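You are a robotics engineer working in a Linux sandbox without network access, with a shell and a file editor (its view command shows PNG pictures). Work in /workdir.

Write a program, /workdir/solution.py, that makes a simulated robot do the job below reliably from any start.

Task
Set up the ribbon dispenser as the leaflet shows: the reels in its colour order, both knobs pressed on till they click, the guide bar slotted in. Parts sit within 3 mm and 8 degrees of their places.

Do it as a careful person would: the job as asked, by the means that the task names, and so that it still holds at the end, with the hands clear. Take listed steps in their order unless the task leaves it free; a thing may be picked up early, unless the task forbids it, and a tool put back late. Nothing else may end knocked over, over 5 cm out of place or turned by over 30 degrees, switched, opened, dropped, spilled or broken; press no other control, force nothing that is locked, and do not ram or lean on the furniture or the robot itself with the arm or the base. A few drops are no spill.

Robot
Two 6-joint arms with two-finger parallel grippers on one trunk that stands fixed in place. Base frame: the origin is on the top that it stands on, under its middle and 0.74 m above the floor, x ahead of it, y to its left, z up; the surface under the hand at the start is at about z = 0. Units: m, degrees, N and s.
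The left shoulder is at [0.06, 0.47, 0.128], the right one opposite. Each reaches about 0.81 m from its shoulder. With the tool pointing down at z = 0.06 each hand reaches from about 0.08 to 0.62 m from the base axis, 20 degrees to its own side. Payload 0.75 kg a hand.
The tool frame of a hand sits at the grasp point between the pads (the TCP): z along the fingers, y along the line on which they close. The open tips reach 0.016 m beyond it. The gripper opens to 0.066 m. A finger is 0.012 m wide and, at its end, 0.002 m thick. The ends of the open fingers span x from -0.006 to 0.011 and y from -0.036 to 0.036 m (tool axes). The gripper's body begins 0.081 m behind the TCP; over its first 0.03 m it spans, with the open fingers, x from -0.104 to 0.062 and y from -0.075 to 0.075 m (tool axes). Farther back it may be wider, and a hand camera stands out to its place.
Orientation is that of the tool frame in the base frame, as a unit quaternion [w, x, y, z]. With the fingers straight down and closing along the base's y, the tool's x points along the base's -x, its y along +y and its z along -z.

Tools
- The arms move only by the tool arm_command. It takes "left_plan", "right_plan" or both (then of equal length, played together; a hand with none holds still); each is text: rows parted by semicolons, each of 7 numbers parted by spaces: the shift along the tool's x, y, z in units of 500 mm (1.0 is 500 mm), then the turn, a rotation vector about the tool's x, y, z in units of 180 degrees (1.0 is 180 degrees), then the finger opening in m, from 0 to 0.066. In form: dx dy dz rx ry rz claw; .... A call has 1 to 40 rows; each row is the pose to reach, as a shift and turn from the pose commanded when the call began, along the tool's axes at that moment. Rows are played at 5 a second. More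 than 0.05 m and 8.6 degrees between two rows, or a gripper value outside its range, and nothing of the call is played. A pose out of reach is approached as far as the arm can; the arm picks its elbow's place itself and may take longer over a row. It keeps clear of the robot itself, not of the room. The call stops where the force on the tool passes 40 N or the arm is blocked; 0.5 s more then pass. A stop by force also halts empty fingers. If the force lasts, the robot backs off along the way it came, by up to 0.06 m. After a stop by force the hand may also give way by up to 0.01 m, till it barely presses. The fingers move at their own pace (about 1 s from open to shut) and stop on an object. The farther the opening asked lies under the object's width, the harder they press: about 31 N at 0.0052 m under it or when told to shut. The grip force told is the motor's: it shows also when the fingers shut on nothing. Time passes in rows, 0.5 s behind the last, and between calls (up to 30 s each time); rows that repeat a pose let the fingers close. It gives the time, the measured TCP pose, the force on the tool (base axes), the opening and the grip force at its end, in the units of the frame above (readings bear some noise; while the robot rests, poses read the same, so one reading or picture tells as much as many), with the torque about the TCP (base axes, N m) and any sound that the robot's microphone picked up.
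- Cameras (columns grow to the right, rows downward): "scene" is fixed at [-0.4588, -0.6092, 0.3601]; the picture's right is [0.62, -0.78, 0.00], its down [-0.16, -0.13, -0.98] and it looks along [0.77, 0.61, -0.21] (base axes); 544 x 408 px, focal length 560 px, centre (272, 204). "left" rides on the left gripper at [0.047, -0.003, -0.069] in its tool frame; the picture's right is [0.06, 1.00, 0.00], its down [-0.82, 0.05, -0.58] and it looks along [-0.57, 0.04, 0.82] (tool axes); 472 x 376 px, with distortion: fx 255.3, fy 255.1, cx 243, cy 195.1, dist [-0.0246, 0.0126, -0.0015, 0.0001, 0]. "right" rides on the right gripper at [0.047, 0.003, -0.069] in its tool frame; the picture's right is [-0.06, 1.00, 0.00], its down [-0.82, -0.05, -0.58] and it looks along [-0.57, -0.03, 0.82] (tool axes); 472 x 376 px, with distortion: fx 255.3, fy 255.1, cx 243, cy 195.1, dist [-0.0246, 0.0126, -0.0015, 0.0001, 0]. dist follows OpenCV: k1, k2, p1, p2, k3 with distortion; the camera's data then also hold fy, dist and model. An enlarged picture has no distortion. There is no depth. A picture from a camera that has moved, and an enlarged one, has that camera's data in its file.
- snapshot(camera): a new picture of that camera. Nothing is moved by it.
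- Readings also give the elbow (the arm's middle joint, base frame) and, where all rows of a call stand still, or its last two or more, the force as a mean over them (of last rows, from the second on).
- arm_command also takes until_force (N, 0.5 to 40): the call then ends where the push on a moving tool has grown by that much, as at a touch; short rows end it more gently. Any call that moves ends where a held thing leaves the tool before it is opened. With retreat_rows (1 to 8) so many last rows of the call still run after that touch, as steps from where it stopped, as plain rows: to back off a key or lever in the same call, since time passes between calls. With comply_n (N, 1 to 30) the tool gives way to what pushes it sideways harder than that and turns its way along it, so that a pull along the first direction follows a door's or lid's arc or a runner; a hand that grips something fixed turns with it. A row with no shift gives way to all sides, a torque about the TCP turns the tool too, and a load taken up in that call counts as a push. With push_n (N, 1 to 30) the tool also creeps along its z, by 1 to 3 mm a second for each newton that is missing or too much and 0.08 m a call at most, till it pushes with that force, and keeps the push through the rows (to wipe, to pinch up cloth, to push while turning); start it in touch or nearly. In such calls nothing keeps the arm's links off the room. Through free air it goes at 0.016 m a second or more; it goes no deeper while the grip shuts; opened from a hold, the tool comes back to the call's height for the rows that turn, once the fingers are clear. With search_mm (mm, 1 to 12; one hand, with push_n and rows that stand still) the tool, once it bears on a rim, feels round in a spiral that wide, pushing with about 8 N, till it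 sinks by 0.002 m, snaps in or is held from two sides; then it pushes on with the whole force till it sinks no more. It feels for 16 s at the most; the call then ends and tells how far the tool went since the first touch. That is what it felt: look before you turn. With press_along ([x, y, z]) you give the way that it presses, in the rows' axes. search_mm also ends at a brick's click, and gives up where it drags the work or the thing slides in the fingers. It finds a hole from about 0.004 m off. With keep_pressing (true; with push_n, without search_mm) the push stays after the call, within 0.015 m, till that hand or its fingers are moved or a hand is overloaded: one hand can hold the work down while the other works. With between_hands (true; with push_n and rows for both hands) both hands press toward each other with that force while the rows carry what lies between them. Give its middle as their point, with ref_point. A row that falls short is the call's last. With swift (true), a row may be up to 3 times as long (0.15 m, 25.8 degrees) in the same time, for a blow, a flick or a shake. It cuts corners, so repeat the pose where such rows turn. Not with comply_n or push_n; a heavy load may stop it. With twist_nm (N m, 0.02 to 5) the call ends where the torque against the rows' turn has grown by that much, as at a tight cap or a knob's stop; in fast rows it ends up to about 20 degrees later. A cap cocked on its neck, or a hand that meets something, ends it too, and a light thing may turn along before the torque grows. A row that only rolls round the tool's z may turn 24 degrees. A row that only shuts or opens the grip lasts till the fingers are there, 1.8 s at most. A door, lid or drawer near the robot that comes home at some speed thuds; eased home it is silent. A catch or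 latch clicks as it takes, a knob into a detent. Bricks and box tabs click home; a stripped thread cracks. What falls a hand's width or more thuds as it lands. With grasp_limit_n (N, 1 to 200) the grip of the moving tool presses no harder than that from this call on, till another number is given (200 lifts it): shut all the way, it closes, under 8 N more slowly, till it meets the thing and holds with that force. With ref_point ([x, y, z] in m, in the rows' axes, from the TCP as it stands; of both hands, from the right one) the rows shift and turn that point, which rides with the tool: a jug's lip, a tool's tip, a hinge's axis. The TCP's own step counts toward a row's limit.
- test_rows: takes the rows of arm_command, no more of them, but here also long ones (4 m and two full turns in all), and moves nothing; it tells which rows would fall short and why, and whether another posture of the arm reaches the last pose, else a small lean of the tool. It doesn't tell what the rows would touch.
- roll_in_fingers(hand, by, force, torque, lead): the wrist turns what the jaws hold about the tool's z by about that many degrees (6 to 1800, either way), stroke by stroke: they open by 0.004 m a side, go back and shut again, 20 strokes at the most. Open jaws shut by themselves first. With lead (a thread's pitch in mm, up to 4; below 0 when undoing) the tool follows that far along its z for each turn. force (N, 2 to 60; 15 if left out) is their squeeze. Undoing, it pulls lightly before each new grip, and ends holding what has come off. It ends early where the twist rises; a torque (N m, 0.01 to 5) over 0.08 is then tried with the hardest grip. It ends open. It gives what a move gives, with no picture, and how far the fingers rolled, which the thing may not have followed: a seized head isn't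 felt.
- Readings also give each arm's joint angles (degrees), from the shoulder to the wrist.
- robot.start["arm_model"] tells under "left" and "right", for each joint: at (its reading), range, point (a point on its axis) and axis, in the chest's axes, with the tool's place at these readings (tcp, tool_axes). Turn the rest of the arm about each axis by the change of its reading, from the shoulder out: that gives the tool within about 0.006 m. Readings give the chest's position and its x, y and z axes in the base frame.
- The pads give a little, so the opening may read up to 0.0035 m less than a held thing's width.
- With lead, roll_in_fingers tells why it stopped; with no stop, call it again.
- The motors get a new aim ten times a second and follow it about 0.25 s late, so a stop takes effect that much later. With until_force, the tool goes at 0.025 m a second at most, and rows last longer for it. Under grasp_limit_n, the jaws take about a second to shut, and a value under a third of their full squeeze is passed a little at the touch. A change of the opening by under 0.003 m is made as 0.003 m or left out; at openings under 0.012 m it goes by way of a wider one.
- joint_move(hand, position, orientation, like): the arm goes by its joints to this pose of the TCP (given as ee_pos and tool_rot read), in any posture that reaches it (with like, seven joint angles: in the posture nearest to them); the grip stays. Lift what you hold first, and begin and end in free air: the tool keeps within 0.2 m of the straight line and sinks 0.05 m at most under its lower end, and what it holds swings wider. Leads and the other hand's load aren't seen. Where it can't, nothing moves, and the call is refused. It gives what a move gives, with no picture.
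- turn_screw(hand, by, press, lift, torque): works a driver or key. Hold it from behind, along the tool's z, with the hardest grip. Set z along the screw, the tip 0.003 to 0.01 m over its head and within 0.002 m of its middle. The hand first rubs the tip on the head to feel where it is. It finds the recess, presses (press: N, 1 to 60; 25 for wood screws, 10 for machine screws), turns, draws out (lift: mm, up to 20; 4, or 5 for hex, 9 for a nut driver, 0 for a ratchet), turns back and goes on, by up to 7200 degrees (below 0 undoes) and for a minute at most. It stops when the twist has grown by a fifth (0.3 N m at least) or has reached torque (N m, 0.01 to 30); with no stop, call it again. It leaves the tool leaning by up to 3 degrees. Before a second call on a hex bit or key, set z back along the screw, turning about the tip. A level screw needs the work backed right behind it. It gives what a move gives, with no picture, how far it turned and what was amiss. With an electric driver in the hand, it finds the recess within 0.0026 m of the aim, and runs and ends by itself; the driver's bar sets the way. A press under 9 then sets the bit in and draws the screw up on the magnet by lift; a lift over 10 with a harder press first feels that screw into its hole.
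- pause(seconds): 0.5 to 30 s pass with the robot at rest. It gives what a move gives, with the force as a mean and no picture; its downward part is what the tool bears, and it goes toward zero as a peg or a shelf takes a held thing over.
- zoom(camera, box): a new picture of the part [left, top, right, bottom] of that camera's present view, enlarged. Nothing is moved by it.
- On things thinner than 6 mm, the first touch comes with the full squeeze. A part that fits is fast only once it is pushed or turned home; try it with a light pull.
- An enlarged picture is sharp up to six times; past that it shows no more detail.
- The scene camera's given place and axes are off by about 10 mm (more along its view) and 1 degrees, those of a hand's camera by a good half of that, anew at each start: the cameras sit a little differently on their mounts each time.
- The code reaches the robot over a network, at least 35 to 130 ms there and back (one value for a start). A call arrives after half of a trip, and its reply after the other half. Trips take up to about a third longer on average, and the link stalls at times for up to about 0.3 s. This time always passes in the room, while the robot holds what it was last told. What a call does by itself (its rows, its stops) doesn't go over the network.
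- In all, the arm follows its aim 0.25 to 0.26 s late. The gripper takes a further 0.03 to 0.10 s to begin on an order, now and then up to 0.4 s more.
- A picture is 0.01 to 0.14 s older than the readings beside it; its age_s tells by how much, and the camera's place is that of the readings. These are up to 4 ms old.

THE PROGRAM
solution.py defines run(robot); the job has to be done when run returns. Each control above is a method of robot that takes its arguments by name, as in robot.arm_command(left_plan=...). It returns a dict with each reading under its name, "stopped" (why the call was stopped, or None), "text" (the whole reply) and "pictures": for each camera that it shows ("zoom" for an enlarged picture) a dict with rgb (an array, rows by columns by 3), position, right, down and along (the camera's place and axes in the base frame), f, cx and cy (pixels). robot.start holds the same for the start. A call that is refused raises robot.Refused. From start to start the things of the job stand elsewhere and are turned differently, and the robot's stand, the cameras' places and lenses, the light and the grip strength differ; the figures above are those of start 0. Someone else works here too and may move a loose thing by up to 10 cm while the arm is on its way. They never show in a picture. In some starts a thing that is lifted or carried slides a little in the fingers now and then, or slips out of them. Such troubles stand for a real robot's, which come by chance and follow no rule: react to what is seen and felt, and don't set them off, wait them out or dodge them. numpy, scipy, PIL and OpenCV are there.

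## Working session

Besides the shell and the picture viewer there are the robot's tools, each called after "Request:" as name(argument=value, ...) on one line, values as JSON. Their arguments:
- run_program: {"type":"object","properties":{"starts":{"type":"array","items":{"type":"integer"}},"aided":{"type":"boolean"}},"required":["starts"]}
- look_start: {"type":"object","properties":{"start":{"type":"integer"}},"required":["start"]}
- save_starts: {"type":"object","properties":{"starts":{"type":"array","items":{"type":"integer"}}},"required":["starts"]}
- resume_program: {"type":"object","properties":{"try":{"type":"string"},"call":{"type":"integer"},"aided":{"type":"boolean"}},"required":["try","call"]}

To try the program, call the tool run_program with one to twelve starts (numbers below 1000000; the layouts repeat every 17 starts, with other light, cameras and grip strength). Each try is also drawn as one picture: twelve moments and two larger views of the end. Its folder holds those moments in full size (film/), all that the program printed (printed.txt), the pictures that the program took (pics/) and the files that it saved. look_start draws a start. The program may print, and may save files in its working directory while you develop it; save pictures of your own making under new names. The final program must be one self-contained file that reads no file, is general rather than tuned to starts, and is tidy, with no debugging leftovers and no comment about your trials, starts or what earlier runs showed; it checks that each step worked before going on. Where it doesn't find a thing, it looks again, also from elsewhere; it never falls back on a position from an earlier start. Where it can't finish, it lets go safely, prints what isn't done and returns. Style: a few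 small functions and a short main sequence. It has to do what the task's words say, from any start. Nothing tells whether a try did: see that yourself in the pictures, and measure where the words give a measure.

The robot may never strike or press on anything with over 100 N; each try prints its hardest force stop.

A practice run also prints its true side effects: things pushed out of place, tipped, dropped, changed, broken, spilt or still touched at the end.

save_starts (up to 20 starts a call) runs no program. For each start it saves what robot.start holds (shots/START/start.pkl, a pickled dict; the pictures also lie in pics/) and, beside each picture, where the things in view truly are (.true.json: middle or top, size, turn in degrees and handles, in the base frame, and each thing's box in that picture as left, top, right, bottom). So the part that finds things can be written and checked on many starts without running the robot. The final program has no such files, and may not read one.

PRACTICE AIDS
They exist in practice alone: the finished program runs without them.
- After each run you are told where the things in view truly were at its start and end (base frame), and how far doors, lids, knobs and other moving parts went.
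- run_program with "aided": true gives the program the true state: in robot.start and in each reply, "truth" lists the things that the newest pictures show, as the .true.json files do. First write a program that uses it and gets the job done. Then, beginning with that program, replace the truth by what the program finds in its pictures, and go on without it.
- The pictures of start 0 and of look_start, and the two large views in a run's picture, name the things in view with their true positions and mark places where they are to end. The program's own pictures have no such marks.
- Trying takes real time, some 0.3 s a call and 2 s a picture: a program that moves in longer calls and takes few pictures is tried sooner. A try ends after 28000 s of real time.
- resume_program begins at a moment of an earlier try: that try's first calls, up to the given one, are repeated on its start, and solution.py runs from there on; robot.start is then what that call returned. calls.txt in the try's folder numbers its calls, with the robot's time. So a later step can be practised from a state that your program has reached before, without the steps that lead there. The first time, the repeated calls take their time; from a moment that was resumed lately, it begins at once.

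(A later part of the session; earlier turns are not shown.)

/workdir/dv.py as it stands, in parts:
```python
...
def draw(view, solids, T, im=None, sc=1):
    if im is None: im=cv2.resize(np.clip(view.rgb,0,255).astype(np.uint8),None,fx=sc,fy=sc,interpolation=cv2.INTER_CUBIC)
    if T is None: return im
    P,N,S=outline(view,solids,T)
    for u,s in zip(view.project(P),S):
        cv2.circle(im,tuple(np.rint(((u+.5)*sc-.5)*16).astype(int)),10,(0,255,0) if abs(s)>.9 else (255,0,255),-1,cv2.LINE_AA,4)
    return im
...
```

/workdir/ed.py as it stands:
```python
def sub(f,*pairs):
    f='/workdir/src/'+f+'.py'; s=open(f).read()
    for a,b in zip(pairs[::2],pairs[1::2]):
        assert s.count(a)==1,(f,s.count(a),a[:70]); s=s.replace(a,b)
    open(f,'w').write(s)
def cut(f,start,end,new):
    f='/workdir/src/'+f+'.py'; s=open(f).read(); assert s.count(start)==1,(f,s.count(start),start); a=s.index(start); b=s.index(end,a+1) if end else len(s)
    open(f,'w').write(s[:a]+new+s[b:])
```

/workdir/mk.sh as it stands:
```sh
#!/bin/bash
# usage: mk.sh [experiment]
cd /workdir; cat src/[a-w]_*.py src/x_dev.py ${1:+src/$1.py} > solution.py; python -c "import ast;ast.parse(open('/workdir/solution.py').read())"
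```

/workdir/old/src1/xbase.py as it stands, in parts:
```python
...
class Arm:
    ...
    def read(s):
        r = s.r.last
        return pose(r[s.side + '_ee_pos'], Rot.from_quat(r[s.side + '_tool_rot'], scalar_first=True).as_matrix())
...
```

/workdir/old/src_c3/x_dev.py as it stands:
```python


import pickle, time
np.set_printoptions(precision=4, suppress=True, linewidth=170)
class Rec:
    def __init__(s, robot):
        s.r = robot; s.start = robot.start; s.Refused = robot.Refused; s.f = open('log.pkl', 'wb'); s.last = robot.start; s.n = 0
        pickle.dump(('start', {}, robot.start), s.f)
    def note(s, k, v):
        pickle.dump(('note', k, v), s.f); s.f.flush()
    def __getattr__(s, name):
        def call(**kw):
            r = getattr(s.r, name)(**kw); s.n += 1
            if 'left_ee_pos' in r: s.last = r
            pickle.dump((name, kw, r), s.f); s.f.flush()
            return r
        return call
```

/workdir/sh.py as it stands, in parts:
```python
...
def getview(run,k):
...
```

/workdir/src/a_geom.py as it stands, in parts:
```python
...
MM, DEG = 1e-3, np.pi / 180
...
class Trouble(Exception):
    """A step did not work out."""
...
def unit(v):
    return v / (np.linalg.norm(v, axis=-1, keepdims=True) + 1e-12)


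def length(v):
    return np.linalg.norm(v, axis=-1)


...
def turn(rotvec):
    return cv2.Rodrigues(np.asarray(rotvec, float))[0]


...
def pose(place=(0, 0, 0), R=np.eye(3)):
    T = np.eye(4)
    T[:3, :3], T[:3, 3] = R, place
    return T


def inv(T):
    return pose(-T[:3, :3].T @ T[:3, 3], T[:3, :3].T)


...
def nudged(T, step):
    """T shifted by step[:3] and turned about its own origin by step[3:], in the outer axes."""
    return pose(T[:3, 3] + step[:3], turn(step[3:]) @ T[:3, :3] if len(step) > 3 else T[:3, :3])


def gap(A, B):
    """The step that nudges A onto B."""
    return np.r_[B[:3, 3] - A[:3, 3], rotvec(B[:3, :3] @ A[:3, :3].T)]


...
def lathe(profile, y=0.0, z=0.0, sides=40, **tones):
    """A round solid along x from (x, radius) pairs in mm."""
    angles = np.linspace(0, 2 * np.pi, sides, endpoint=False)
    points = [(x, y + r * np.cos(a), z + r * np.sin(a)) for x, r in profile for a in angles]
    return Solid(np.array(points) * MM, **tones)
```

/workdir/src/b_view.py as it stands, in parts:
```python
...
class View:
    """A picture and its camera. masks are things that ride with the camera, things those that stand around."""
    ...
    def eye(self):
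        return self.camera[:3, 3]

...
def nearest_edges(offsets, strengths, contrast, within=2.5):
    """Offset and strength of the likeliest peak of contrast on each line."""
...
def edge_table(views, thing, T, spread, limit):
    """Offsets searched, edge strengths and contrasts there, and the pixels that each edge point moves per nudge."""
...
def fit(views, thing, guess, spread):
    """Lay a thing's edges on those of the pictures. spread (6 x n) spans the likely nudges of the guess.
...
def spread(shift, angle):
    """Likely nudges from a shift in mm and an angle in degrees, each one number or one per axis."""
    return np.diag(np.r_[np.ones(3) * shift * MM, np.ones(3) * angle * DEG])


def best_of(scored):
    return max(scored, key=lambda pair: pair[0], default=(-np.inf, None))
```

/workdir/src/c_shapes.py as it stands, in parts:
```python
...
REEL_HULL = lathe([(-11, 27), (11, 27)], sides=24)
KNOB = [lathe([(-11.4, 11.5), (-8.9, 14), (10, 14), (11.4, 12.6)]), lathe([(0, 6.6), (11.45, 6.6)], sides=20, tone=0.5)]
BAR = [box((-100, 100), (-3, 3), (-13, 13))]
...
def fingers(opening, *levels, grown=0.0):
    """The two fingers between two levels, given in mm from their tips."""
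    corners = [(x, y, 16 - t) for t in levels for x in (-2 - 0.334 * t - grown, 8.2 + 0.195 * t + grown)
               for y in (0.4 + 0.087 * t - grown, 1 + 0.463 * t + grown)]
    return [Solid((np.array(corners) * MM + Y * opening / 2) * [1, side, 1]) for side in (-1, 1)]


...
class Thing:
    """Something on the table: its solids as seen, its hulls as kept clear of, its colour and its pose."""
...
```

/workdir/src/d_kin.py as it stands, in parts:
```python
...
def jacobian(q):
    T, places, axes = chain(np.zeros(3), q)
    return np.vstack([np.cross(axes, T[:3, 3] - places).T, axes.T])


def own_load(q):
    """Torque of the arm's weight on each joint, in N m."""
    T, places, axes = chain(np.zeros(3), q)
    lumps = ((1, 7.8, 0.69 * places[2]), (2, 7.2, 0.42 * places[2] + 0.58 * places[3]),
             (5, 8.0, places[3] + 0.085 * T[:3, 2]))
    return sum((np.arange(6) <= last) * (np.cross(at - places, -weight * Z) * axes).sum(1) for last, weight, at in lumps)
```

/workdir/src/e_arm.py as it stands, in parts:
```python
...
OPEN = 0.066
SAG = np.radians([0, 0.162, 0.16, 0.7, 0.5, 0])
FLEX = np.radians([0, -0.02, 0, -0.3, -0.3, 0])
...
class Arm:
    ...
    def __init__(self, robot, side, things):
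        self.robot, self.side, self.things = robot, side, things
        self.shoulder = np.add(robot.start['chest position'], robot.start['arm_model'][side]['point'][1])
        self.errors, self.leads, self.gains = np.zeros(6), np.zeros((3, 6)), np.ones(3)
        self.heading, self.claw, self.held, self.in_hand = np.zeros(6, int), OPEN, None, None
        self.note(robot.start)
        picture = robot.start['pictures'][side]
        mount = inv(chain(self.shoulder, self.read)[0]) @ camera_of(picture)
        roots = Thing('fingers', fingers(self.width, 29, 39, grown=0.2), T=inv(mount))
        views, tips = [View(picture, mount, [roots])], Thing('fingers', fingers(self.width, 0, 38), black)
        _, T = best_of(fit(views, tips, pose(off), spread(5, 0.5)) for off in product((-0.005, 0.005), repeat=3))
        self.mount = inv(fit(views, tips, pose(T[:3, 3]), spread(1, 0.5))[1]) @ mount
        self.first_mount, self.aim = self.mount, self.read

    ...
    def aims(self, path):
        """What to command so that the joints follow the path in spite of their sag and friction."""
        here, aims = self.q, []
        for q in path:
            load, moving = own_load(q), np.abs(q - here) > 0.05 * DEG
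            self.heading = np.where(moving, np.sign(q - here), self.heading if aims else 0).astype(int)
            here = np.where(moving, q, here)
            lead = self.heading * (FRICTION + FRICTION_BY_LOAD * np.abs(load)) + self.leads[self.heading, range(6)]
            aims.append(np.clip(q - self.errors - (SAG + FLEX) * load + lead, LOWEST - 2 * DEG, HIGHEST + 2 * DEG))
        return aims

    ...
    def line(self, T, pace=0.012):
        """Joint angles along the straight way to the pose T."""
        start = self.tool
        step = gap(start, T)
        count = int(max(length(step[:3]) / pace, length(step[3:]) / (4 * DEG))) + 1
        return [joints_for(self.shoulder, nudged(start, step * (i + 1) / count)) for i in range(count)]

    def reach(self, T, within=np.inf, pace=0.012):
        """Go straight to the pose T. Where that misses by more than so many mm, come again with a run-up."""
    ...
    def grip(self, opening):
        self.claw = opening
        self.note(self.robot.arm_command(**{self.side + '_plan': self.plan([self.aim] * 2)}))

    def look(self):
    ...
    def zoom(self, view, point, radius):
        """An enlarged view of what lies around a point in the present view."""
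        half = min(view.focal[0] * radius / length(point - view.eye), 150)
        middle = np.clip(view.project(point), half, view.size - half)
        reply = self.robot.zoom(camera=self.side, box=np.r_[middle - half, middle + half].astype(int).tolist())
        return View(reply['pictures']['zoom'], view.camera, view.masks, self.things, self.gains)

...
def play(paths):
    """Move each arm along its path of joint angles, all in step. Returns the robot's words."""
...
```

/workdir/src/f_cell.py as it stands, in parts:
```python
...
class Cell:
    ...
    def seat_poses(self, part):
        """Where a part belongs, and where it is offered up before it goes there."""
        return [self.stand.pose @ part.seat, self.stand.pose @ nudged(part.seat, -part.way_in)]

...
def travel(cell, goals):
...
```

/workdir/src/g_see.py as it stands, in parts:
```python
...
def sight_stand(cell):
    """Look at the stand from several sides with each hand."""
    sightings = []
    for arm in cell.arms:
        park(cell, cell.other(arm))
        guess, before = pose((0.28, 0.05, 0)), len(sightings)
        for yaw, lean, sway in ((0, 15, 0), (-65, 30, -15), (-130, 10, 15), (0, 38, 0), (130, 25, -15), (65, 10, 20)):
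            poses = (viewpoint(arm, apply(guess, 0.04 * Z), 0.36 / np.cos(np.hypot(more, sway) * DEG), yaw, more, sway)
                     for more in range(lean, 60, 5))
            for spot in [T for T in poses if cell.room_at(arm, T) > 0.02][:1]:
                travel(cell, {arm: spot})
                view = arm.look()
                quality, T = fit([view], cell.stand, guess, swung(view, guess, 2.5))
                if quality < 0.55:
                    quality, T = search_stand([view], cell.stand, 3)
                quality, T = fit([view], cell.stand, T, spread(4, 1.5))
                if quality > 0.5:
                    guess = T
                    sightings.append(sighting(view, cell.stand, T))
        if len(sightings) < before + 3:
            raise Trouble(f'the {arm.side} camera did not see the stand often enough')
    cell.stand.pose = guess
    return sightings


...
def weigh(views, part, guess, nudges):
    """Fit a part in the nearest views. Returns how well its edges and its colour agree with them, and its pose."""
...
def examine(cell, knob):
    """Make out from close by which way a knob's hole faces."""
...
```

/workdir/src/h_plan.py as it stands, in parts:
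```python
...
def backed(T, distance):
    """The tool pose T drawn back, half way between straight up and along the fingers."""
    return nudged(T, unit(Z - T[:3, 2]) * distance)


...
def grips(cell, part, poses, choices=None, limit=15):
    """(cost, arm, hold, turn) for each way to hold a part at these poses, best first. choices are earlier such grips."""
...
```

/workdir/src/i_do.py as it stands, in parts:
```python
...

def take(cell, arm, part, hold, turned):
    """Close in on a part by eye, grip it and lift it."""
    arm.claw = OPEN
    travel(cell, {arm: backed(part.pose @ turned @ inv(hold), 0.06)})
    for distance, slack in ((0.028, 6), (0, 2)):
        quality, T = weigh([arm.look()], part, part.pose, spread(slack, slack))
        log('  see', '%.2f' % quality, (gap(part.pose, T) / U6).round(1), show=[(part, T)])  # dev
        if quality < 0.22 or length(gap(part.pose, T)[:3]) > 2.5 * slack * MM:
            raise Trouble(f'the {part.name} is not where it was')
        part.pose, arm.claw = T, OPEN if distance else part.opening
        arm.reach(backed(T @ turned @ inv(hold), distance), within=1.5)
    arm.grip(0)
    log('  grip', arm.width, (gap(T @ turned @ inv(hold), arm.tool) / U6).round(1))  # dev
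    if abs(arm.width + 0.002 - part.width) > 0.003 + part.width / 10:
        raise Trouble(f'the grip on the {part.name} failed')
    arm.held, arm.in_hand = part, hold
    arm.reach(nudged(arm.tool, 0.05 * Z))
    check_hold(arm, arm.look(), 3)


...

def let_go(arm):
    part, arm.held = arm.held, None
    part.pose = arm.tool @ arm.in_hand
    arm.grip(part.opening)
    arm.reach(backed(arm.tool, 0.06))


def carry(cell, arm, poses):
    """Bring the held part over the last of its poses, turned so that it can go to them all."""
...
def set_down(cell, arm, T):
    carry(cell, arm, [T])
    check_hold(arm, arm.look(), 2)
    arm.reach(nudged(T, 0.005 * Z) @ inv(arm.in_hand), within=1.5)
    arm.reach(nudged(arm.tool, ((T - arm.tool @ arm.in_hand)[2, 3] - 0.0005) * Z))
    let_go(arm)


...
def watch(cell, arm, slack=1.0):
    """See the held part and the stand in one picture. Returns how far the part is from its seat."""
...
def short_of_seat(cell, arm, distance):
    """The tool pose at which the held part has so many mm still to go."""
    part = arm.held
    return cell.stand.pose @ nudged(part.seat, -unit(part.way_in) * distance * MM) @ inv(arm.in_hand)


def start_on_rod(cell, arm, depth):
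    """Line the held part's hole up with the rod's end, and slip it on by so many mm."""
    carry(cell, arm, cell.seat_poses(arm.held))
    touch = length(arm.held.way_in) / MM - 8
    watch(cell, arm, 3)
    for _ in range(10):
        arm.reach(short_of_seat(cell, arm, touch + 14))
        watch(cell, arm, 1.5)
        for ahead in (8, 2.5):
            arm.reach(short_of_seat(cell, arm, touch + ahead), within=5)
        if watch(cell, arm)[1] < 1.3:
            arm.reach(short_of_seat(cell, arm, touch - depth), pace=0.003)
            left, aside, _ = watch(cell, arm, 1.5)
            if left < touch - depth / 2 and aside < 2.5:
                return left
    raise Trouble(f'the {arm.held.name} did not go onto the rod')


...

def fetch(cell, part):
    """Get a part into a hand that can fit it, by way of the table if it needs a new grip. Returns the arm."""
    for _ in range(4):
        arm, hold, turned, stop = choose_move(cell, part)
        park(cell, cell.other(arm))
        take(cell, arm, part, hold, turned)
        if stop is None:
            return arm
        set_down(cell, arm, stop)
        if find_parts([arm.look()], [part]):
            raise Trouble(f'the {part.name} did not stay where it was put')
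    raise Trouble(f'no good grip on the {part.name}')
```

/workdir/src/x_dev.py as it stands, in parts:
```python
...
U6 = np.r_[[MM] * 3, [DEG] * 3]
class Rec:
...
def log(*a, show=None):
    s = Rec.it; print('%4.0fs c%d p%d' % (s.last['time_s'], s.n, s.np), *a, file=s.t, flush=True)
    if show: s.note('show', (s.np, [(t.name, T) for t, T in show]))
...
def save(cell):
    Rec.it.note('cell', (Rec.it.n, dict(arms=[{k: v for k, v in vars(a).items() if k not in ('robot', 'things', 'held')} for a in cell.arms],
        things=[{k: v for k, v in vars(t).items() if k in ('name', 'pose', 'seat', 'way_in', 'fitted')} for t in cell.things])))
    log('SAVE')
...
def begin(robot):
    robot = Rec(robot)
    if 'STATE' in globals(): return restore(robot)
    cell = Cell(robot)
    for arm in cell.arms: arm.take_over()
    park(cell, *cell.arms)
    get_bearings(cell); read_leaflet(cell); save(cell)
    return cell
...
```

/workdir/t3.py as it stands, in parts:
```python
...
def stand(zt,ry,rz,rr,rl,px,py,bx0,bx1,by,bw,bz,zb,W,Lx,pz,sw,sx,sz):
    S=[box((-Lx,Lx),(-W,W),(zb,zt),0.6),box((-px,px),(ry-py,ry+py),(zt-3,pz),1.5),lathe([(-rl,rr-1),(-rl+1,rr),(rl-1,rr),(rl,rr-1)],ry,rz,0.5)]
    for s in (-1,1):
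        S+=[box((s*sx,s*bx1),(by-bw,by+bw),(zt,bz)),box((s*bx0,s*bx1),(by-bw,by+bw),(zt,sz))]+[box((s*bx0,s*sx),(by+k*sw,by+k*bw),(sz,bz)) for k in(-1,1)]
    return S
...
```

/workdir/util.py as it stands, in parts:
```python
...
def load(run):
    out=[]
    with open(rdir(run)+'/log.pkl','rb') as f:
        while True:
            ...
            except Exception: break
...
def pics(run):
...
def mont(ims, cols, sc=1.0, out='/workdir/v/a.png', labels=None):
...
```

View /workdir/v/a.png

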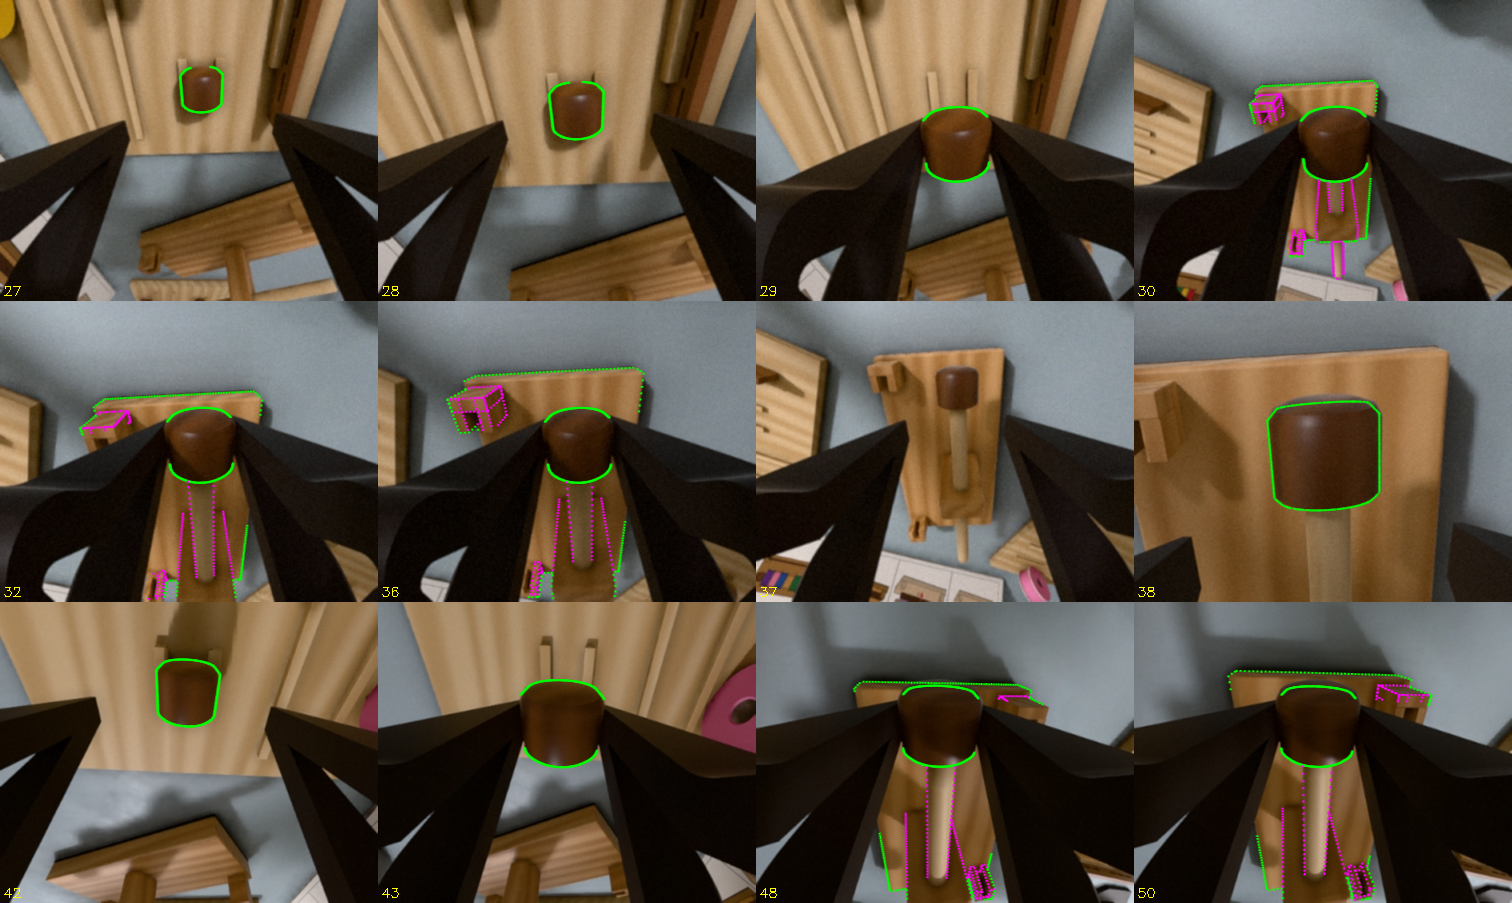

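```bash
cd /workdir && cat > t31.py <<'EOF'
from sh import *
from scipy.optimize import minimize
D=[]
for s in (0,5,12,6):
    run=(10,s); P=pics(run)
    for k,p in enumerate(P):
        if p['zoom']:
            v,_=getview(run,k-1); z=View(p,v.camera,v.masks,[],[x[1]['gains'] for n,kw,x in load(run) if n=='note' and kw=='view' and x[0]==k-1][0])
            kn=min([t for t in v.things if t.name=='knob'],key=lambda t:length(t.pose[:3,3]-v.eye)); y=kn.pose[1,3]
            D.append((z,pose(kn.pose[:3,3],turn(Z*-np.sign(y)*np.pi/2))))
def K(x):
    a,r,c,rc,L,h=x
    S=[lathe([(-L,r),(a-L,14),(L-c,14),(L,rc)],sides=60),lathe([(0,h),(L+.05,h)],sides=30,tone=.5)]; return Thing('k',S,brown,S[:1])
x=np.array([2.5,11.5,1.4,12.6,11.4,6.6])
k=K(x); D=[(z,fit([z],k,fit([z],k,T,spread(4,(.1,.1,5)))[1],spread(2,(.01,.01,3)))[1]) for z,T in D]
def sc(x):
    k=K(x); e=[]
    for z,T in D:
        sp=spread(.3,(.005,.005,1))
        for _ in range(3):
            o,s,c,J=edge_table([z],k,T,sp,4); m,f=nearest_edges(o,s,c); w=f/(1+(m/1.5)**2)**2
            st=np.linalg.solve(J.T*w@J+np.eye(6),J.T@(w*m)); T=nudged(T,sp@st)
        e.append(np.mean(f*np.exp(-.5*((m-J@st)/.7)**2)))
    return np.mean(e)
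best=sc(x); print(best)
dirs=list(np.eye(6))+[np.array([1,-1,0,0,0,0.]),np.array([0,0,1,-1,0,0.]),np.array([1,-1,1,-1,1,0.])]
for step in (.5,.25,.25,.12):
    for d in dirs:
        for sg in (1,-1):
            while True:
                v=sc(x+sg*step*d)
                if v<=best: break
                best=v;x=x+sg*step*d
    print(step,best,x)
k=K(x); print([round(fit([z],k,T,spread(2,3))[1][2,0]/DEG,1) for z,T in D])
mont([draw(z,k,fit([z],k,T,spread(2,.01))[1],sc=1.5) for z,T in [D[i] for i in (1,4,11,14,16,17)]],3,.8)
EOF
time python t31.py
```

```text
0.4549752210515542
0.5 0.46679407323401423 [ 3.  11.   1.4 12.6 11.4  6.6]
0.25 0.48295937783972287 [ 3.25 11.    1.15 12.6  11.4   6.85]
0.25 0.48295937783972287 [ 3.25 11.    1.15 12.6  11.4   6.85]
0.12 0.4848357732156337 [ 3.25 11.    1.27 12.6  11.4   6.73]
[np.float64(-0.3), np.float64(0.8), np.float64(0.8), np.float64(0.8), np.float64(-0.7), np.float64(1.3), np.float64(1.0), np.float64(1.0), np.float64(1.7), np.float64(1.6), np.float64(1.3), np.float64(1.9), np.float64(0.8), np.float64(1.0), np.float64(1.1), np.float64(1.2), np.float64(1.3), np.float64(1.1), np.float64(-0.4), np.float64(1.5), np.float64(1.4), np.float64(3.4), np.float64(-2.1), np.float64(4.0), np.float64(0.8), np.float64(0.5), np.float64(1.4)]
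real	0m34.377s
user	0m33.469s
sys	0m0.904s
```

View /workdir/v/a.png

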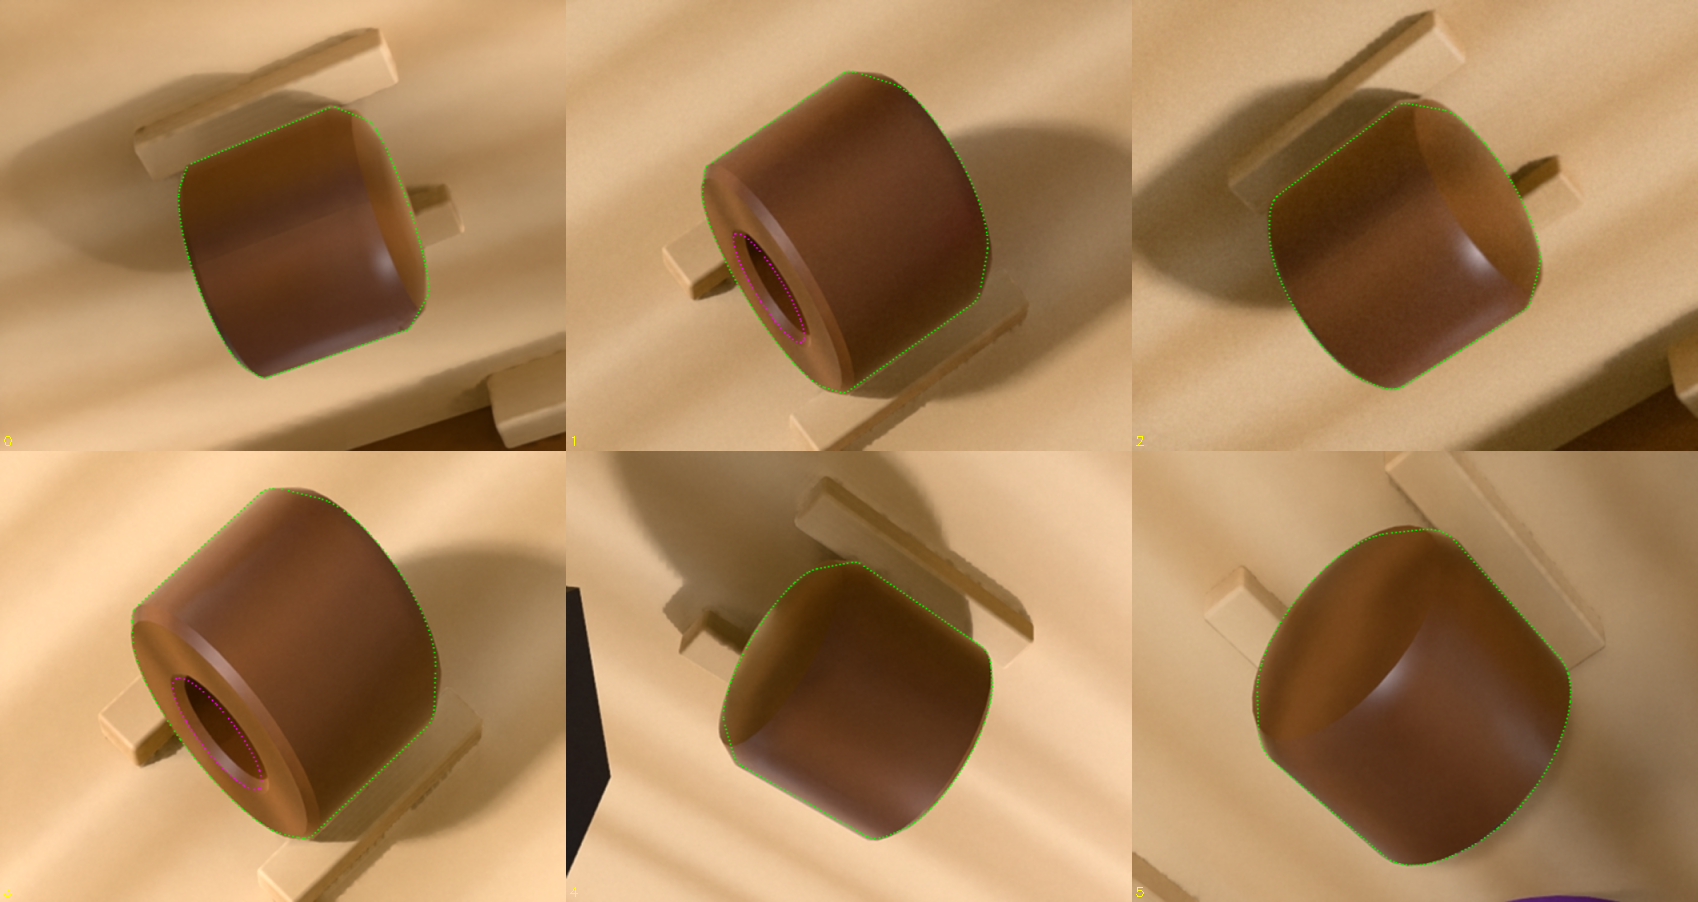

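```bash
cd /workdir && python - <<'EOF'
s=open('t31.py').read()
s=s.replace("a,r,c,rc,L,h=x","a,r,c,rc,L,h,a1,r1=x").replace("(-L,r),(a-L,14)","(-L,r),(a1-L,r1),(a-L,14)").replace("[2.5,11.5,1.4,12.6,11.4,6.6]","[3.5,10.5,1.25,12.75,11.4,6.8,1.2,12.8]")
s=s.replace("dirs=list(np.eye(6))+[np.array([1,-1,0,0,0,0.]),np.array([0,0,1,-1,0,0.]),np.array([1,-1,1,-1,1,0.])]","dirs=list(np.eye(8))+[np.array([1,-1,0,0,0,0.,0,0]),np.array([0,0,1,-1,0,0.,0,0]),np.array([1,-1,1,-1,1,0.,1,0]),np.array([0,0,0,0,0,0.,1,1]),np.array([2,-2,0,0,1,0.,2,0])]")
open('t31.py','w').write(s)
EOF
python t31.py | sed 's/np.float64//g'
```

```text
0.5527035335743538
0.5 0.58121539506621 [ 3.5   9.5   1.25 12.75 11.4   7.3   1.2  12.8 ]
0.25 0.6225870597517079 [ 3.75  9.5   1.   13.   11.4   7.3   1.2  12.55]
0.25 0.6232777922220188 [ 3.75  9.25  1.   13.   11.4   7.3   1.2  12.55]
0.12 0.6232777922220188 [ 3.75  9.25  1.   13.   11.4   7.3   1.2  12.55]
[(-0.3), (-0.4), (-0.3), (0.1), (-0.0), (-0.2), (0.2), (0.5), (0.2), (0.6), (0.3), (0.8), (-0.5), (0.3), (-0.1), (-0.1), (0.1), (0.2), (0.2), (0.6), (0.2), (2.0), (-2.9), (0.1), (-0.3), (-0.1), (-0.1)]
```

```bash
cd /workdir && cat > /tmp/e.py <<'EOF'
from ed import *
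cut('c_shapes',"KNOB = [lathe","BAR = ","""KNOB = [lathe([(-11.4, 9.3), (-10.2, 12.55), (-7.65, 14), (10.4, 14), (11.4, 13)]),
        lathe([(0, 7.3), (11.45, 7.3)], sides=20, tone=0.5)]
""")
sub('e_arm',"SAG = np.radians([0, 0.162, 0.16, 0.7, 0.5, 0])","SAG = np.radians([0.5, 0.162, 0.16, 0.7, 0.5, 0])",
"            load, moving = own_load(q), np.abs","            load, moving = own_load(q) - self.push @ jacobian(q)[:3], np.abs",
"        self.heading, self.claw, self.held, self.in_hand = np.zeros(6, int), OPEN, None, None","        self.heading, self.push, self.claw, self.held, self.in_hand = np.zeros(6, int), 0 * X, OPEN, None, None",
'''        """An enlarged view of what lies around a point in the present view."""
        half = min(view.focal[0] * radius / length(point - view.eye), 150)
''','''        """The present view of what lies around a point, enlarged if that is small in it."""
        half = view.focal[0] * radius / length(point - view.eye)
        if half > 90:
            return view
''')
cut('i_do',"def take(cell","def let_go(arm)",'''def grasp(cell, arm, part, hold, turned):
    """Close in on a part by eye and grip it."""
    arm.claw = OPEN
    travel(cell, {arm: backed(part.pose @ turned @ inv(hold), 0.06)})
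    for distance, slack in ((0.028, 6), (0, 2)):
        view = arm.zoom(arm.look(), part.pose[:3, 3], part.radius + 3 * slack * MM)
        quality, T = weigh([view], part, part.pose, spread(slack, slack))
        log('  see', '%.2f' % quality, (gap(part.pose, T) / U6).round(1), show=[(part, T)])  # dev
        if quality < 0.22 or length(gap(part.pose, T)[:3]) > 2.5 * slack * MM:
            raise Trouble(f'the {part.name} is not where it was')
        part.pose, arm.claw = T, OPEN if distance else part.opening
        arm.reach(backed(T @ turned @ inv(hold), distance), within=4 if distance else 2)
    arm.grip(0)
    log('  grip', arm.width, (gap(T @ turned @ inv(hold), arm.tool) / U6).round(1))  # dev
    if abs(arm.width + 0.002 - part.width) > 0.003 + part.width / 10:
        raise Trouble(f'the grip on the {part.name} failed')
    arm.held, arm.in_hand = part, hold


def take(cell, arm, part, hold, turned):
    grasp(cell, arm, part, hold, turned)
    arm.reach(nudged(arm.tool, 0.05 * Z))
    check_hold(arm)


def check_hold(arm):
    """See how the held part now sits in the fingers. Returns the view."""
    view, part = arm.look(), arm.held
    views = [arm.zoom(view, part.pose[:3, 3], part.radius + 0.008)]
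    still = weigh(views, part, part.pose, spread(0.1, 0.1))[0] + 0.06, part.pose
    quality, T = best_of([still, weigh(views, part, part.pose, spread(2, 4))])
    if quality < 0.4:
        guesses = [arm.tool @ nudged(arm.in_hand, np.r_[0 * X, Y * pitch * DEG]) for pitch in (-20, 0, 20)]
        quality, T = best_of([(quality, T)] + [weigh(views, part, guess, spread(4, 8)) for guess in guesses])
    log('  hold', '%.2f' % quality, (gap(arm.in_hand, inv(arm.tool) @ T) / U6).round(1), show=[(part, T)])  # dev
    if quality < 0.2:
        raise Trouble(f'the {part.name} does not sit in the fingers')
    part.pose, arm.in_hand = T, inv(arm.tool) @ T
    return view


''')
sub('i_do',"    check_hold(arm, arm.look(), 2)","    check_hold(arm)","""    view = arm.look()
    check_hold(arm, view, slack)
""","""    view = check_hold(arm)
""")
cut('i_do',"def start_on_rod","def fetch(",'''def line_up(cell, arm, touch):
    """Bring the held part just short of its first touch, in line with its way in. Returns how far it has to go."""
    for within in (1, 1, 1.3, 1.3, 1.6, 1.6, 2, 2):
        arm.reach(short_of_seat(cell, arm, touch + 14))
        watch(cell, arm, 1.5)
        for ahead in (8, 2.5):
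            arm.reach(short_of_seat(cell, arm, touch + ahead), within=5)
        left, aside, _ = watch(cell, arm)
        if aside < within:
            return left
    raise Trouble(f'the {arm.held.name} could not be lined up')


def insert(cell, arm, enough):
    """Ease the held part in till it has less than so many mm to go, starting afresh where it sticks."""
    carry(cell, arm, cell.seat_poses(arm.held))
    touch = length(arm.held.way_in) / MM - 8
    watch(cell, arm, 3)
    for _ in range(4):
        before, left = np.inf, line_up(cell, arm, touch)
        while left < before - 1:
            stride, pace = (9, 0.003) if left > touch - 5 else (30, 0.006)
            arm.reach(short_of_seat(cell, arm, max(left - stride, -1)), pace=pace)
            before, left = left, watch(cell, arm, 1.5)[0]
            if left < enough:
                return
    raise Trouble(f'the {arm.held.name} did not go in')


''')
EOF
python /tmp/e.py; cat > src/y7.py <<'EOF'
def run(robot):
    cell = begin(robot)
    a, b = cell.knobs
    if (a.pose - b.pose)[:3, 3] @ cell.stand.pose[:3, 0] > 0:
        a.pose, b.pose = b.pose, a.pose
    try:
        for knob in cell.knobs:
            examine(cell, knob); arm = fetch(cell, knob); insert(cell, arm, 7); let_go(arm)
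        save(cell)
        for knob in cell.knobs[::-1]:
            _, arm, hold, turned = grips(cell, knob, [knob.pose])[0]
            grasp(cell, arm, knob, hold, turned); watch(cell, arm, 2)
        goals = {arm: short_of_seat(cell, arm, 0) for arm in cell.arms}
        log('PRESS')
        for force in list(range(0, 31, 3)) + [20, 10, 0]:
            for arm in cell.arms: arm.push = force * cell.stand.pose[:3, :3] @ unit(arm.held.way_in)
            play({arm: arm.line(T) for arm, T in goals.items()}); r = Rec.it.last
            log('F', force, 'apart %.1f' % (length((cell.arms[0].tool - cell.arms[1].tool)[:3, 3]) / MM), *[(gap(T, arm.tool) / U6).round(1) for arm, T in goals.items()], r['left_force'], r['right_force'])
        for arm in cell.arms: watch(cell, arm, 2)
        for arm in cell.arms: let_go(arm)
    except Trouble as e:
        log('TROUBLE', e); print(e)
EOF
./mk.sh y7
```

```text
(no output)
```

Request:
run_program(starts=[0,5,12], aided=true)

```text
start 0: the program ran to its end; ended at 190 s after 149 calls; force stops 0; side effects: ribbons knob l is still touched; ribbons knob r is still touched; picture: runs/014_start0/film.png
truly, at the start (base frame, m): dispenser stand middle [0.293, 0.051, 0.051], turned -88.0 degrees; ribbon reel middle [0.375, 0.477, 0.042], turned 132.0 degrees; ribbon reel middle [0.377, -0.143, 0.042], turned -49.0 degrees; ribbon reel middle [0.237, 0.474, 0.042], turned -138.0 degrees; ribbon reel middle [0.3, -0.414, 0.011], turned 129.0 degrees; ribbon reel middle [0.329, 0.387, 0.043], turned -107.0 degrees; ribbon reel middle [0.358, -0.264, 0.042], turned 176.0 degrees; guide bar middle [0.184, -0.219, 0.028], turned -95.0 degrees; end knob middle [0.257, 0.294, 0.029], turned -2.0 degrees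; end knob middle [0.245, -0.154, 0.029], turned 175.0 degrees; ribbon dispenser leaflet middle [0.519, 0.061, 0.133], turned -91.0 degrees; reel and bar board middle [0.263, -0.226, 0.013], turned -95.0 degrees; reel board middle [0.284, 0.363, 0.01], turned -93.0 degrees
truly, at the end (base frame, m): dispenser stand middle [0.294, 0.049, 0.051], turned -88.0 degrees; ribbon reel middle [0.374, 0.476, 0.042], turned 132.0 degrees; ribbon reel middle [0.365, -0.153, 0.042], turned -49.0 degrees; ribbon reel middle [0.228, 0.485, 0.042], turned -138.0 degrees; ribbon reel middle [0.3, -0.414, 0.011], turned 129.0 degrees; ribbon reel middle [0.329, 0.387, 0.043], turned -107.0 degrees; ribbon reel middle [0.357, -0.278, 0.042], turned 176.0 degrees; guide bar middle [0.184, -0.219, 0.028], turned -95.0 degrees; end knob middle [0.306, 0.147, 0.084], turned 5.0 degrees; end knob middle [0.312, -0.048, 0.084], turned 4.0 degrees; reel and bar board middle [0.263, -0.226, 0.013], turned -95.0 degrees; ribbon dispenser leaflet middle [0.519, 0.061, 0.133], turned -91.0 degrees; reel board middle [0.284, 0.363, 0.01], turned -93.0 degrees
the grip on the knob failed

start 5: the program ran to its end; ended at 209 s after 157 calls; force stops 1, the hardest at 40 N; side effects: ribbons base is still touched; ribbons knob l is still touched; ribbons knob r is still touched; picture: runs/014_start5/film.png
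truly, at the start (base frame, m): dispenser stand middle [0.253, -0.005, 0.051], turned 26.0 degrees; ribbon reel middle [0.383, 0.297, 0.044], turned 27.0 degrees; ribbon reel middle [0.4, -0.285, 0.042], turned -1.0 degrees; ribbon reel middle [0.295, 0.395, 0.042], turned -124.0 degrees; ribbon reel middle [0.349, -0.401, 0.042], turned 88.0 degrees; ribbon reel middle [0.419, 0.224, 0.042], turned 159.0 degrees; ribbon reel middle [0.317, -0.314, 0.042], turned -178.0 degrees; guide bar middle [0.227, -0.288, 0.028], turned -92.0 degrees; end knob middle [0.307, 0.23, 0.029], turned -5.0 degrees; end knob middle [0.284, -0.22, 0.029], turned 178.0 degrees; reel and bar board middle [0.307, -0.291, 0.013], turned -92.0 degrees; reel board middle [0.338, 0.297, 0.01], turned -95.0 degrees
truly, at the end (base frame, m): dispenser stand middle [0.248, 0.003, 0.051], turned 21.0 degrees; ribbon reel middle [0.383, 0.297, 0.044], turned 27.0 degrees; ribbon reel middle [0.4, -0.299, 0.042], turned -1.0 degrees; ribbon reel middle [0.349, -0.401, 0.042], turned 88.0 degrees; ribbon reel middle [0.419, 0.224, 0.042], turned 159.0 degrees; ribbon reel middle [0.317, -0.321, 0.041], turned -178.0 degrees; guide bar middle [0.227, -0.288, 0.028], turned -92.0 degrees; end knob middle [0.336, 0.053, 0.084], turned 111.0 degrees; end knob middle [0.154, -0.016, 0.084], turned -69.0 degrees; reel board middle [0.338, 0.297, 0.01], turned -95.0 degrees; ribbon dispenser leaflet middle [0.58, -0.001, 0.133], turned -90.0 degrees; reel and bar board middle [0.307, -0.291, 0.013], turned -92.0 degrees
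stopped in row 18 (right hand): the force on the tool passed its limit at 40 N (the readings are from after the stop); the commanded pose is now the measured one

start 12: the program ran to its end; ended at 186 s after 151 calls; force stops 0; side effects: ribbons knob l is still touched; picture: runs/014_start12/film.png
truly, at the start (base frame, m): dispenser stand middle [0.225, 0.028, 0.051], turned 47.0 degrees; ribbon reel middle [0.416, 0.237, 0.024], turned 149.0 degrees; ribbon reel middle [0.37, -0.266, 0.042], turned -99.0 degrees; ribbon reel middle [0.384, 0.372, 0.041], turned -22.0 degrees; ribbon reel middle [0.367, -0.377, 0.042], turned -42.0 degrees; ribbon reel middle [0.246, 0.436, 0.042], turned -46.0 degrees; ribbon reel middle [0.268, -0.159, 0.042], turned 62.0 degrees; guide bar middle [0.198, -0.287, 0.028], turned -87.0 degrees; end knob middle [0.256, 0.242, 0.029], turned 1.0 degrees; end knob middle [0.25, -0.216, 0.029], turned -178.0 degrees; reel and bar board middle [0.278, -0.284, 0.013], turned -87.0 degrees; ribbon dispenser leaflet middle [0.525, 0.015, 0.133], turned -90.0 degrees; reel board middle [0.28, 0.312, 0.01], turned -89.0 degrees
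truly, at the end (base frame, m): dispenser stand middle [0.225, 0.029, 0.051], turned 47.0 degrees; ribbon reel middle [0.416, 0.237, 0.024], turned 149.0 degrees; ribbon reel middle [0.37, -0.266, 0.042], turned -99.0 degrees; ribbon reel middle [0.367, -0.377, 0.042], turned -42.0 degrees; ribbon reel middle [0.246, 0.436, 0.042], turned -46.0 degrees; ribbon reel middle [0.268, -0.159, 0.042], turned 62.0 degrees; guide bar middle [0.198, -0.287, 0.028], turned -87.0 degrees; end knob middle [0.282, 0.111, 0.084], turned -31.0 degrees; end knob middle [0.149, -0.03, 0.084], turned -39.0 degrees; reel board middle [0.28, 0.312, 0.01], turned -89.0 degrees; ribbon dispenser leaflet middle [0.525, 0.015, 0.133], turned -90.0 degrees; reel and bar board middle [0.278, -0.284, 0.013], turned -87.0 degrees
the grip on the knob failed
```

```bash
cd /workdir && for s in 0 5 12; do grep "off" runs/014_start$s/log.txt | cut -c1-50 | paste - - - ; tac runs/014_start$s/log.txt | sed '/SAVE/q' | tac | cut -c1-120; done
```

```text
 121s c69 p34   off [24.9 60.9  0.2]	 123s c72 p36   off [31.6  1.1  0.3]	 126s c76 p38   off [19.2  1.4  0.3]
 127s c79 p40   off [32.3  0.3  0.2]	 129s c83 p42   off [19.7  1.   0.3]	 131s c86 p44   off [11.4  0.4  0.2]
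 133s c89 p46   off [5.3 1.2 1.3]	 153s c109 p56   off [26.2 59.2  0.4]	 155s c112 p58   off [31.4  0.6  0.4]
 157s c116 p60   off [20.6  0.4  0.3]	 159s c119 p62   off [15.9  0.6  0.8]	 161s c122 p64   off [6.2 0.4 0.2]
 172s c135 p70   off [5.6 0.4 0.5]		
 164s c124 p64 SAVE
 166s c127 p66   see 0.68 [ 0.1  0.4 -1.   1.2  0.1 -0.3]
 168s c128 p66     miss [ 0.5 -0.2 -0.9] [-1  1  1  1 -1 -1]
 168s c130 p68   see 0.48 [ 0.1 -0.4  0.8 -0.  -0.   0.1]
 169s c131 p68     miss [-2.3  0.2 -2.9] [ 1  1  1  1 -1 -1]
 171s c132 p68     miss [1.5 0.7 0.8] [ 1  1  1  1 -1 -1]
 172s c133 p68   grip 0.0264 [-0.3  1.  -0.5 -0.1  0.   0.3]
 172s c135 p70   hold 0.68 [ 0.6  0.  -0.8 -0.1  0.9 -0.4]
 172s c135 p70   stand 0.64 [ 0.  -0.3  0.   0.  -0.1  0. ]
 172s c135 p70   off [5.6 0.4 0.5]
 175s c138 p72   see 0.67 [-0.1  0.5 -1.  -0.1  0.  -0.7]
 177s c139 p72     miss [ 2.5 -7.3 13.1] [ 1  1  1 -1 -1  1]
 178s c140 p72     miss [ 1.5 -6.8 13.3] [ 1  1  1  1 -1 -1]
 180s c141 p72     miss [ 2.3 -6.3 13.4] [ 1  1  1  1 -1  1]
 182s c142 p72     miss [ 2.2 -6.1 13.9] [ 0  1  1  1 -1 -1]
 182s c144 p74   see 0.65 [-0.4 -0.   0.6 -0.6 -0.  -0. ]
 183s c145 p74     miss [  3.2 -10.2  21.6] [ 1  1  1 -1 -1  1]
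 185s c146 p74     miss [ 3.1 -9.6 21.5] [-1  1  1  1 -1 -1]
 187s c147 p74     miss [ 4.1 -9.9 20.8] [ 1  1  1  1 -1  1]
 188s c148 p74     miss [ 4.  -9.6 20.5] [ 1  1  1  1 -1 -1]
 190s c149 p74   grip 0.0 [ 3.6 -9.4 19.3 -3.2 -1.6  0.2]
 190s c149 p74 TROUBLE the grip on the knob failed
 123s c65 p34   off [27.  61.8  0.3]	 126s c68 p36   off [31.6  0.8  0.5]	 128s c72 p38   off [19.   1.8  0.2]
 130s c75 p40   off [33.   0.2  0.2]	 132s c79 p42   off [19.9  1.1  0.1]	 134s c82 p44   off [32.2  2.   0.2]
 136s c86 p46   off [18.8  0.8  0.2]	 139s c89 p48   off [11.   0.5  0.3]	 140s c92 p50   off [4.9 0.3 1.3]
 164s c112 p60   off [24.3 55.9  0.2]	 166s c115 p62   off [30.1  1.7  0.3]	 169s c119 p64   off [18.6  1.5  0.1]
 171s c122 p66   off [31.2  1.9  0.2]	 173s c126 p68   off [20.7  0.9  0.2]	 175s c129 p70   off [12.   0.5  0.1]
 177s c132 p72   off [5.  0.4 0.2]	 195s c146 p78   off [4.8 0.9 1.4]	 204s c156 p84   off [5.8 0.7 0.6]
 181s c134 p72 SAVE
 188s c138 p74   see 0.63 [-0.1  0.7 -1.  -0.4  0.9  0.3]
 190s c139 p74     miss [ 0.8 -1.6 -1. ] [ 1  1  1 -1 -1  1]
 190s c141 p76   see 0.60 [ 0.2 -0.4  0.5 -0.  -0.  -0.1]
 192s c142 p76     miss [-0.4  1.2 -1.8] [-1  1  1 -1 -1  1]
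 194s c143 p76     miss [-0.6  0.8  0.9] [ 0  1  1 -1 -1  1]
 195s c144 p76   grip 0.0269 [-0.4  0.3  0.1 -0.   0.1  0.2]
 195s c146 p78   hold 0.78 [0. 0. 0. 0. 0. 0.]
 195s c146 p78   stand 0.61 [-0.   1.  -0.2  0.2 -0.1 -0. ]
 195s c146 p78   off [4.8 0.9 1.4]
 199s c149 p80   see 0.37 [ 1.7  0.5 -4.5  1.8 -3.8 -0.3]
 201s c150 p80     miss [0.4 0.4 0.9] [ 1 -1  1 -1 -1  1]
 201s c152 p82   see 0.45 [-1.9 -0.1  3.9 -1.3  2.7  0. ]
 202s c153 p82     miss [-0.4  0.8 -1.5] [-1  1  1  1 -1 -1]
 204s c154 p82   grip 0.0269 [-0.4  0.  -3.1 -0.4  0.1  0. ]
 204s c156 p84   hold 0.71 [ 0.  -0.  -3.   0.  -0.2  0.5]
 204s c156 p84   stand 0.61 [-0.1  0.7 -2.1 -0.4 -0.3 -0.1]
 204s c156 p84   off [5.8 0.7 0.6]
 204s c156 p84 PRESS
 209s c157 p84   SOUND heard: snap
 209s c157 p84 TROUBLE stopped in row 18 (right hand): the force on the tool passed its limit at 40 N (the readings are 
 117s c65 p34   off [26.5 57.4  0.6]	 119s c68 p36   off [31.5  1.4  0.2]	 121s c72 p38   off [20.1  1.3  0.3]
 123s c75 p40   off [31.8  1.2  0.2]	 125s c79 p42   off [20.   0.3  1.8]	 127s c82 p44   off [10.1  0.2  0.1]
 128s c85 p46   off [4.8 0.2 3.1]	 150s c105 p56   off [25.4 63.4  0.4]	 152s c108 p58   off [31.3  1.8  0.4]
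 154s c112 p60   off [20.5  1.1  0.2]	 156s c115 p62   off [32.6  0.8  0.1]	 158s c119 p64   off [18.9  0.2  0.2]
 160s c122 p66   off [15.9  0.6  0.7]	 161s c125 p68   off [11.   0.5  0.9]	 163s c128 p70   off [5.  0.3 1.1]
 173s c140 p76   off [4.9 0.5 1.2]		
 167s c130 p70 SAVE
 168s c133 p72   see 0.60 [-0.2 -0.3 -1.  -0.   0.  -1.4]
 170s c134 p72     miss [-0.   0.1 -1. ] [ 0  1  1 -1 -1  1]
 170s c136 p74   see 0.39 [ 0.2 -0.3 -0.4  0.8 -0.8  0.5]
 171s c137 p74     miss [-1.5  1.2 -0.1] [-1  1  1  1 -1 -1]
 173s c138 p74   grip 0.0269 [-1.2  1.7 -0.7  0.1  0.   0.3]
 173s c140 p76   hold 0.70 [ 0.3  0.  -1.8 -0.  -2.8  0.6]
 173s c140 p76   stand 0.63 [-0.5  0.6  0.4 -0.1  0.1  0.3]
 173s c140 p76   off [4.9 0.5 1.2]
 177s c143 p78   see 0.53 [-0.5 -0.7 -0.8 -1.6  1.6 -0.7]
 178s c144 p78     miss [ 1.  -0.1  3.4] [-1  1  1  1 -1 -1]
 178s c146 p80   see 0.47 [ 0.1 -0.4  0.2  0.2 -0.2 -0. ]
 180s c147 p80     miss [ 3.3  8.  21.5] [ 1  1  1  1 -1  1]
 181s c148 p80     miss [ 3.5  6.8 20.6] [-1  1  1  1 -1 -1]
 183s c149 p80     miss [ 3.5  6.6 20.1] [-1  1  1  1 -1 -1]
 185s c150 p80     miss [ 3.   5.9 19.9] [-1  1  1  1 -1 -1]
 186s c151 p80   grip 0.0 [ 3.2  6.6 19.4  3.  -1.2  0.1]
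 186s c151 p80 TROUBLE the grip on the knob failed
```

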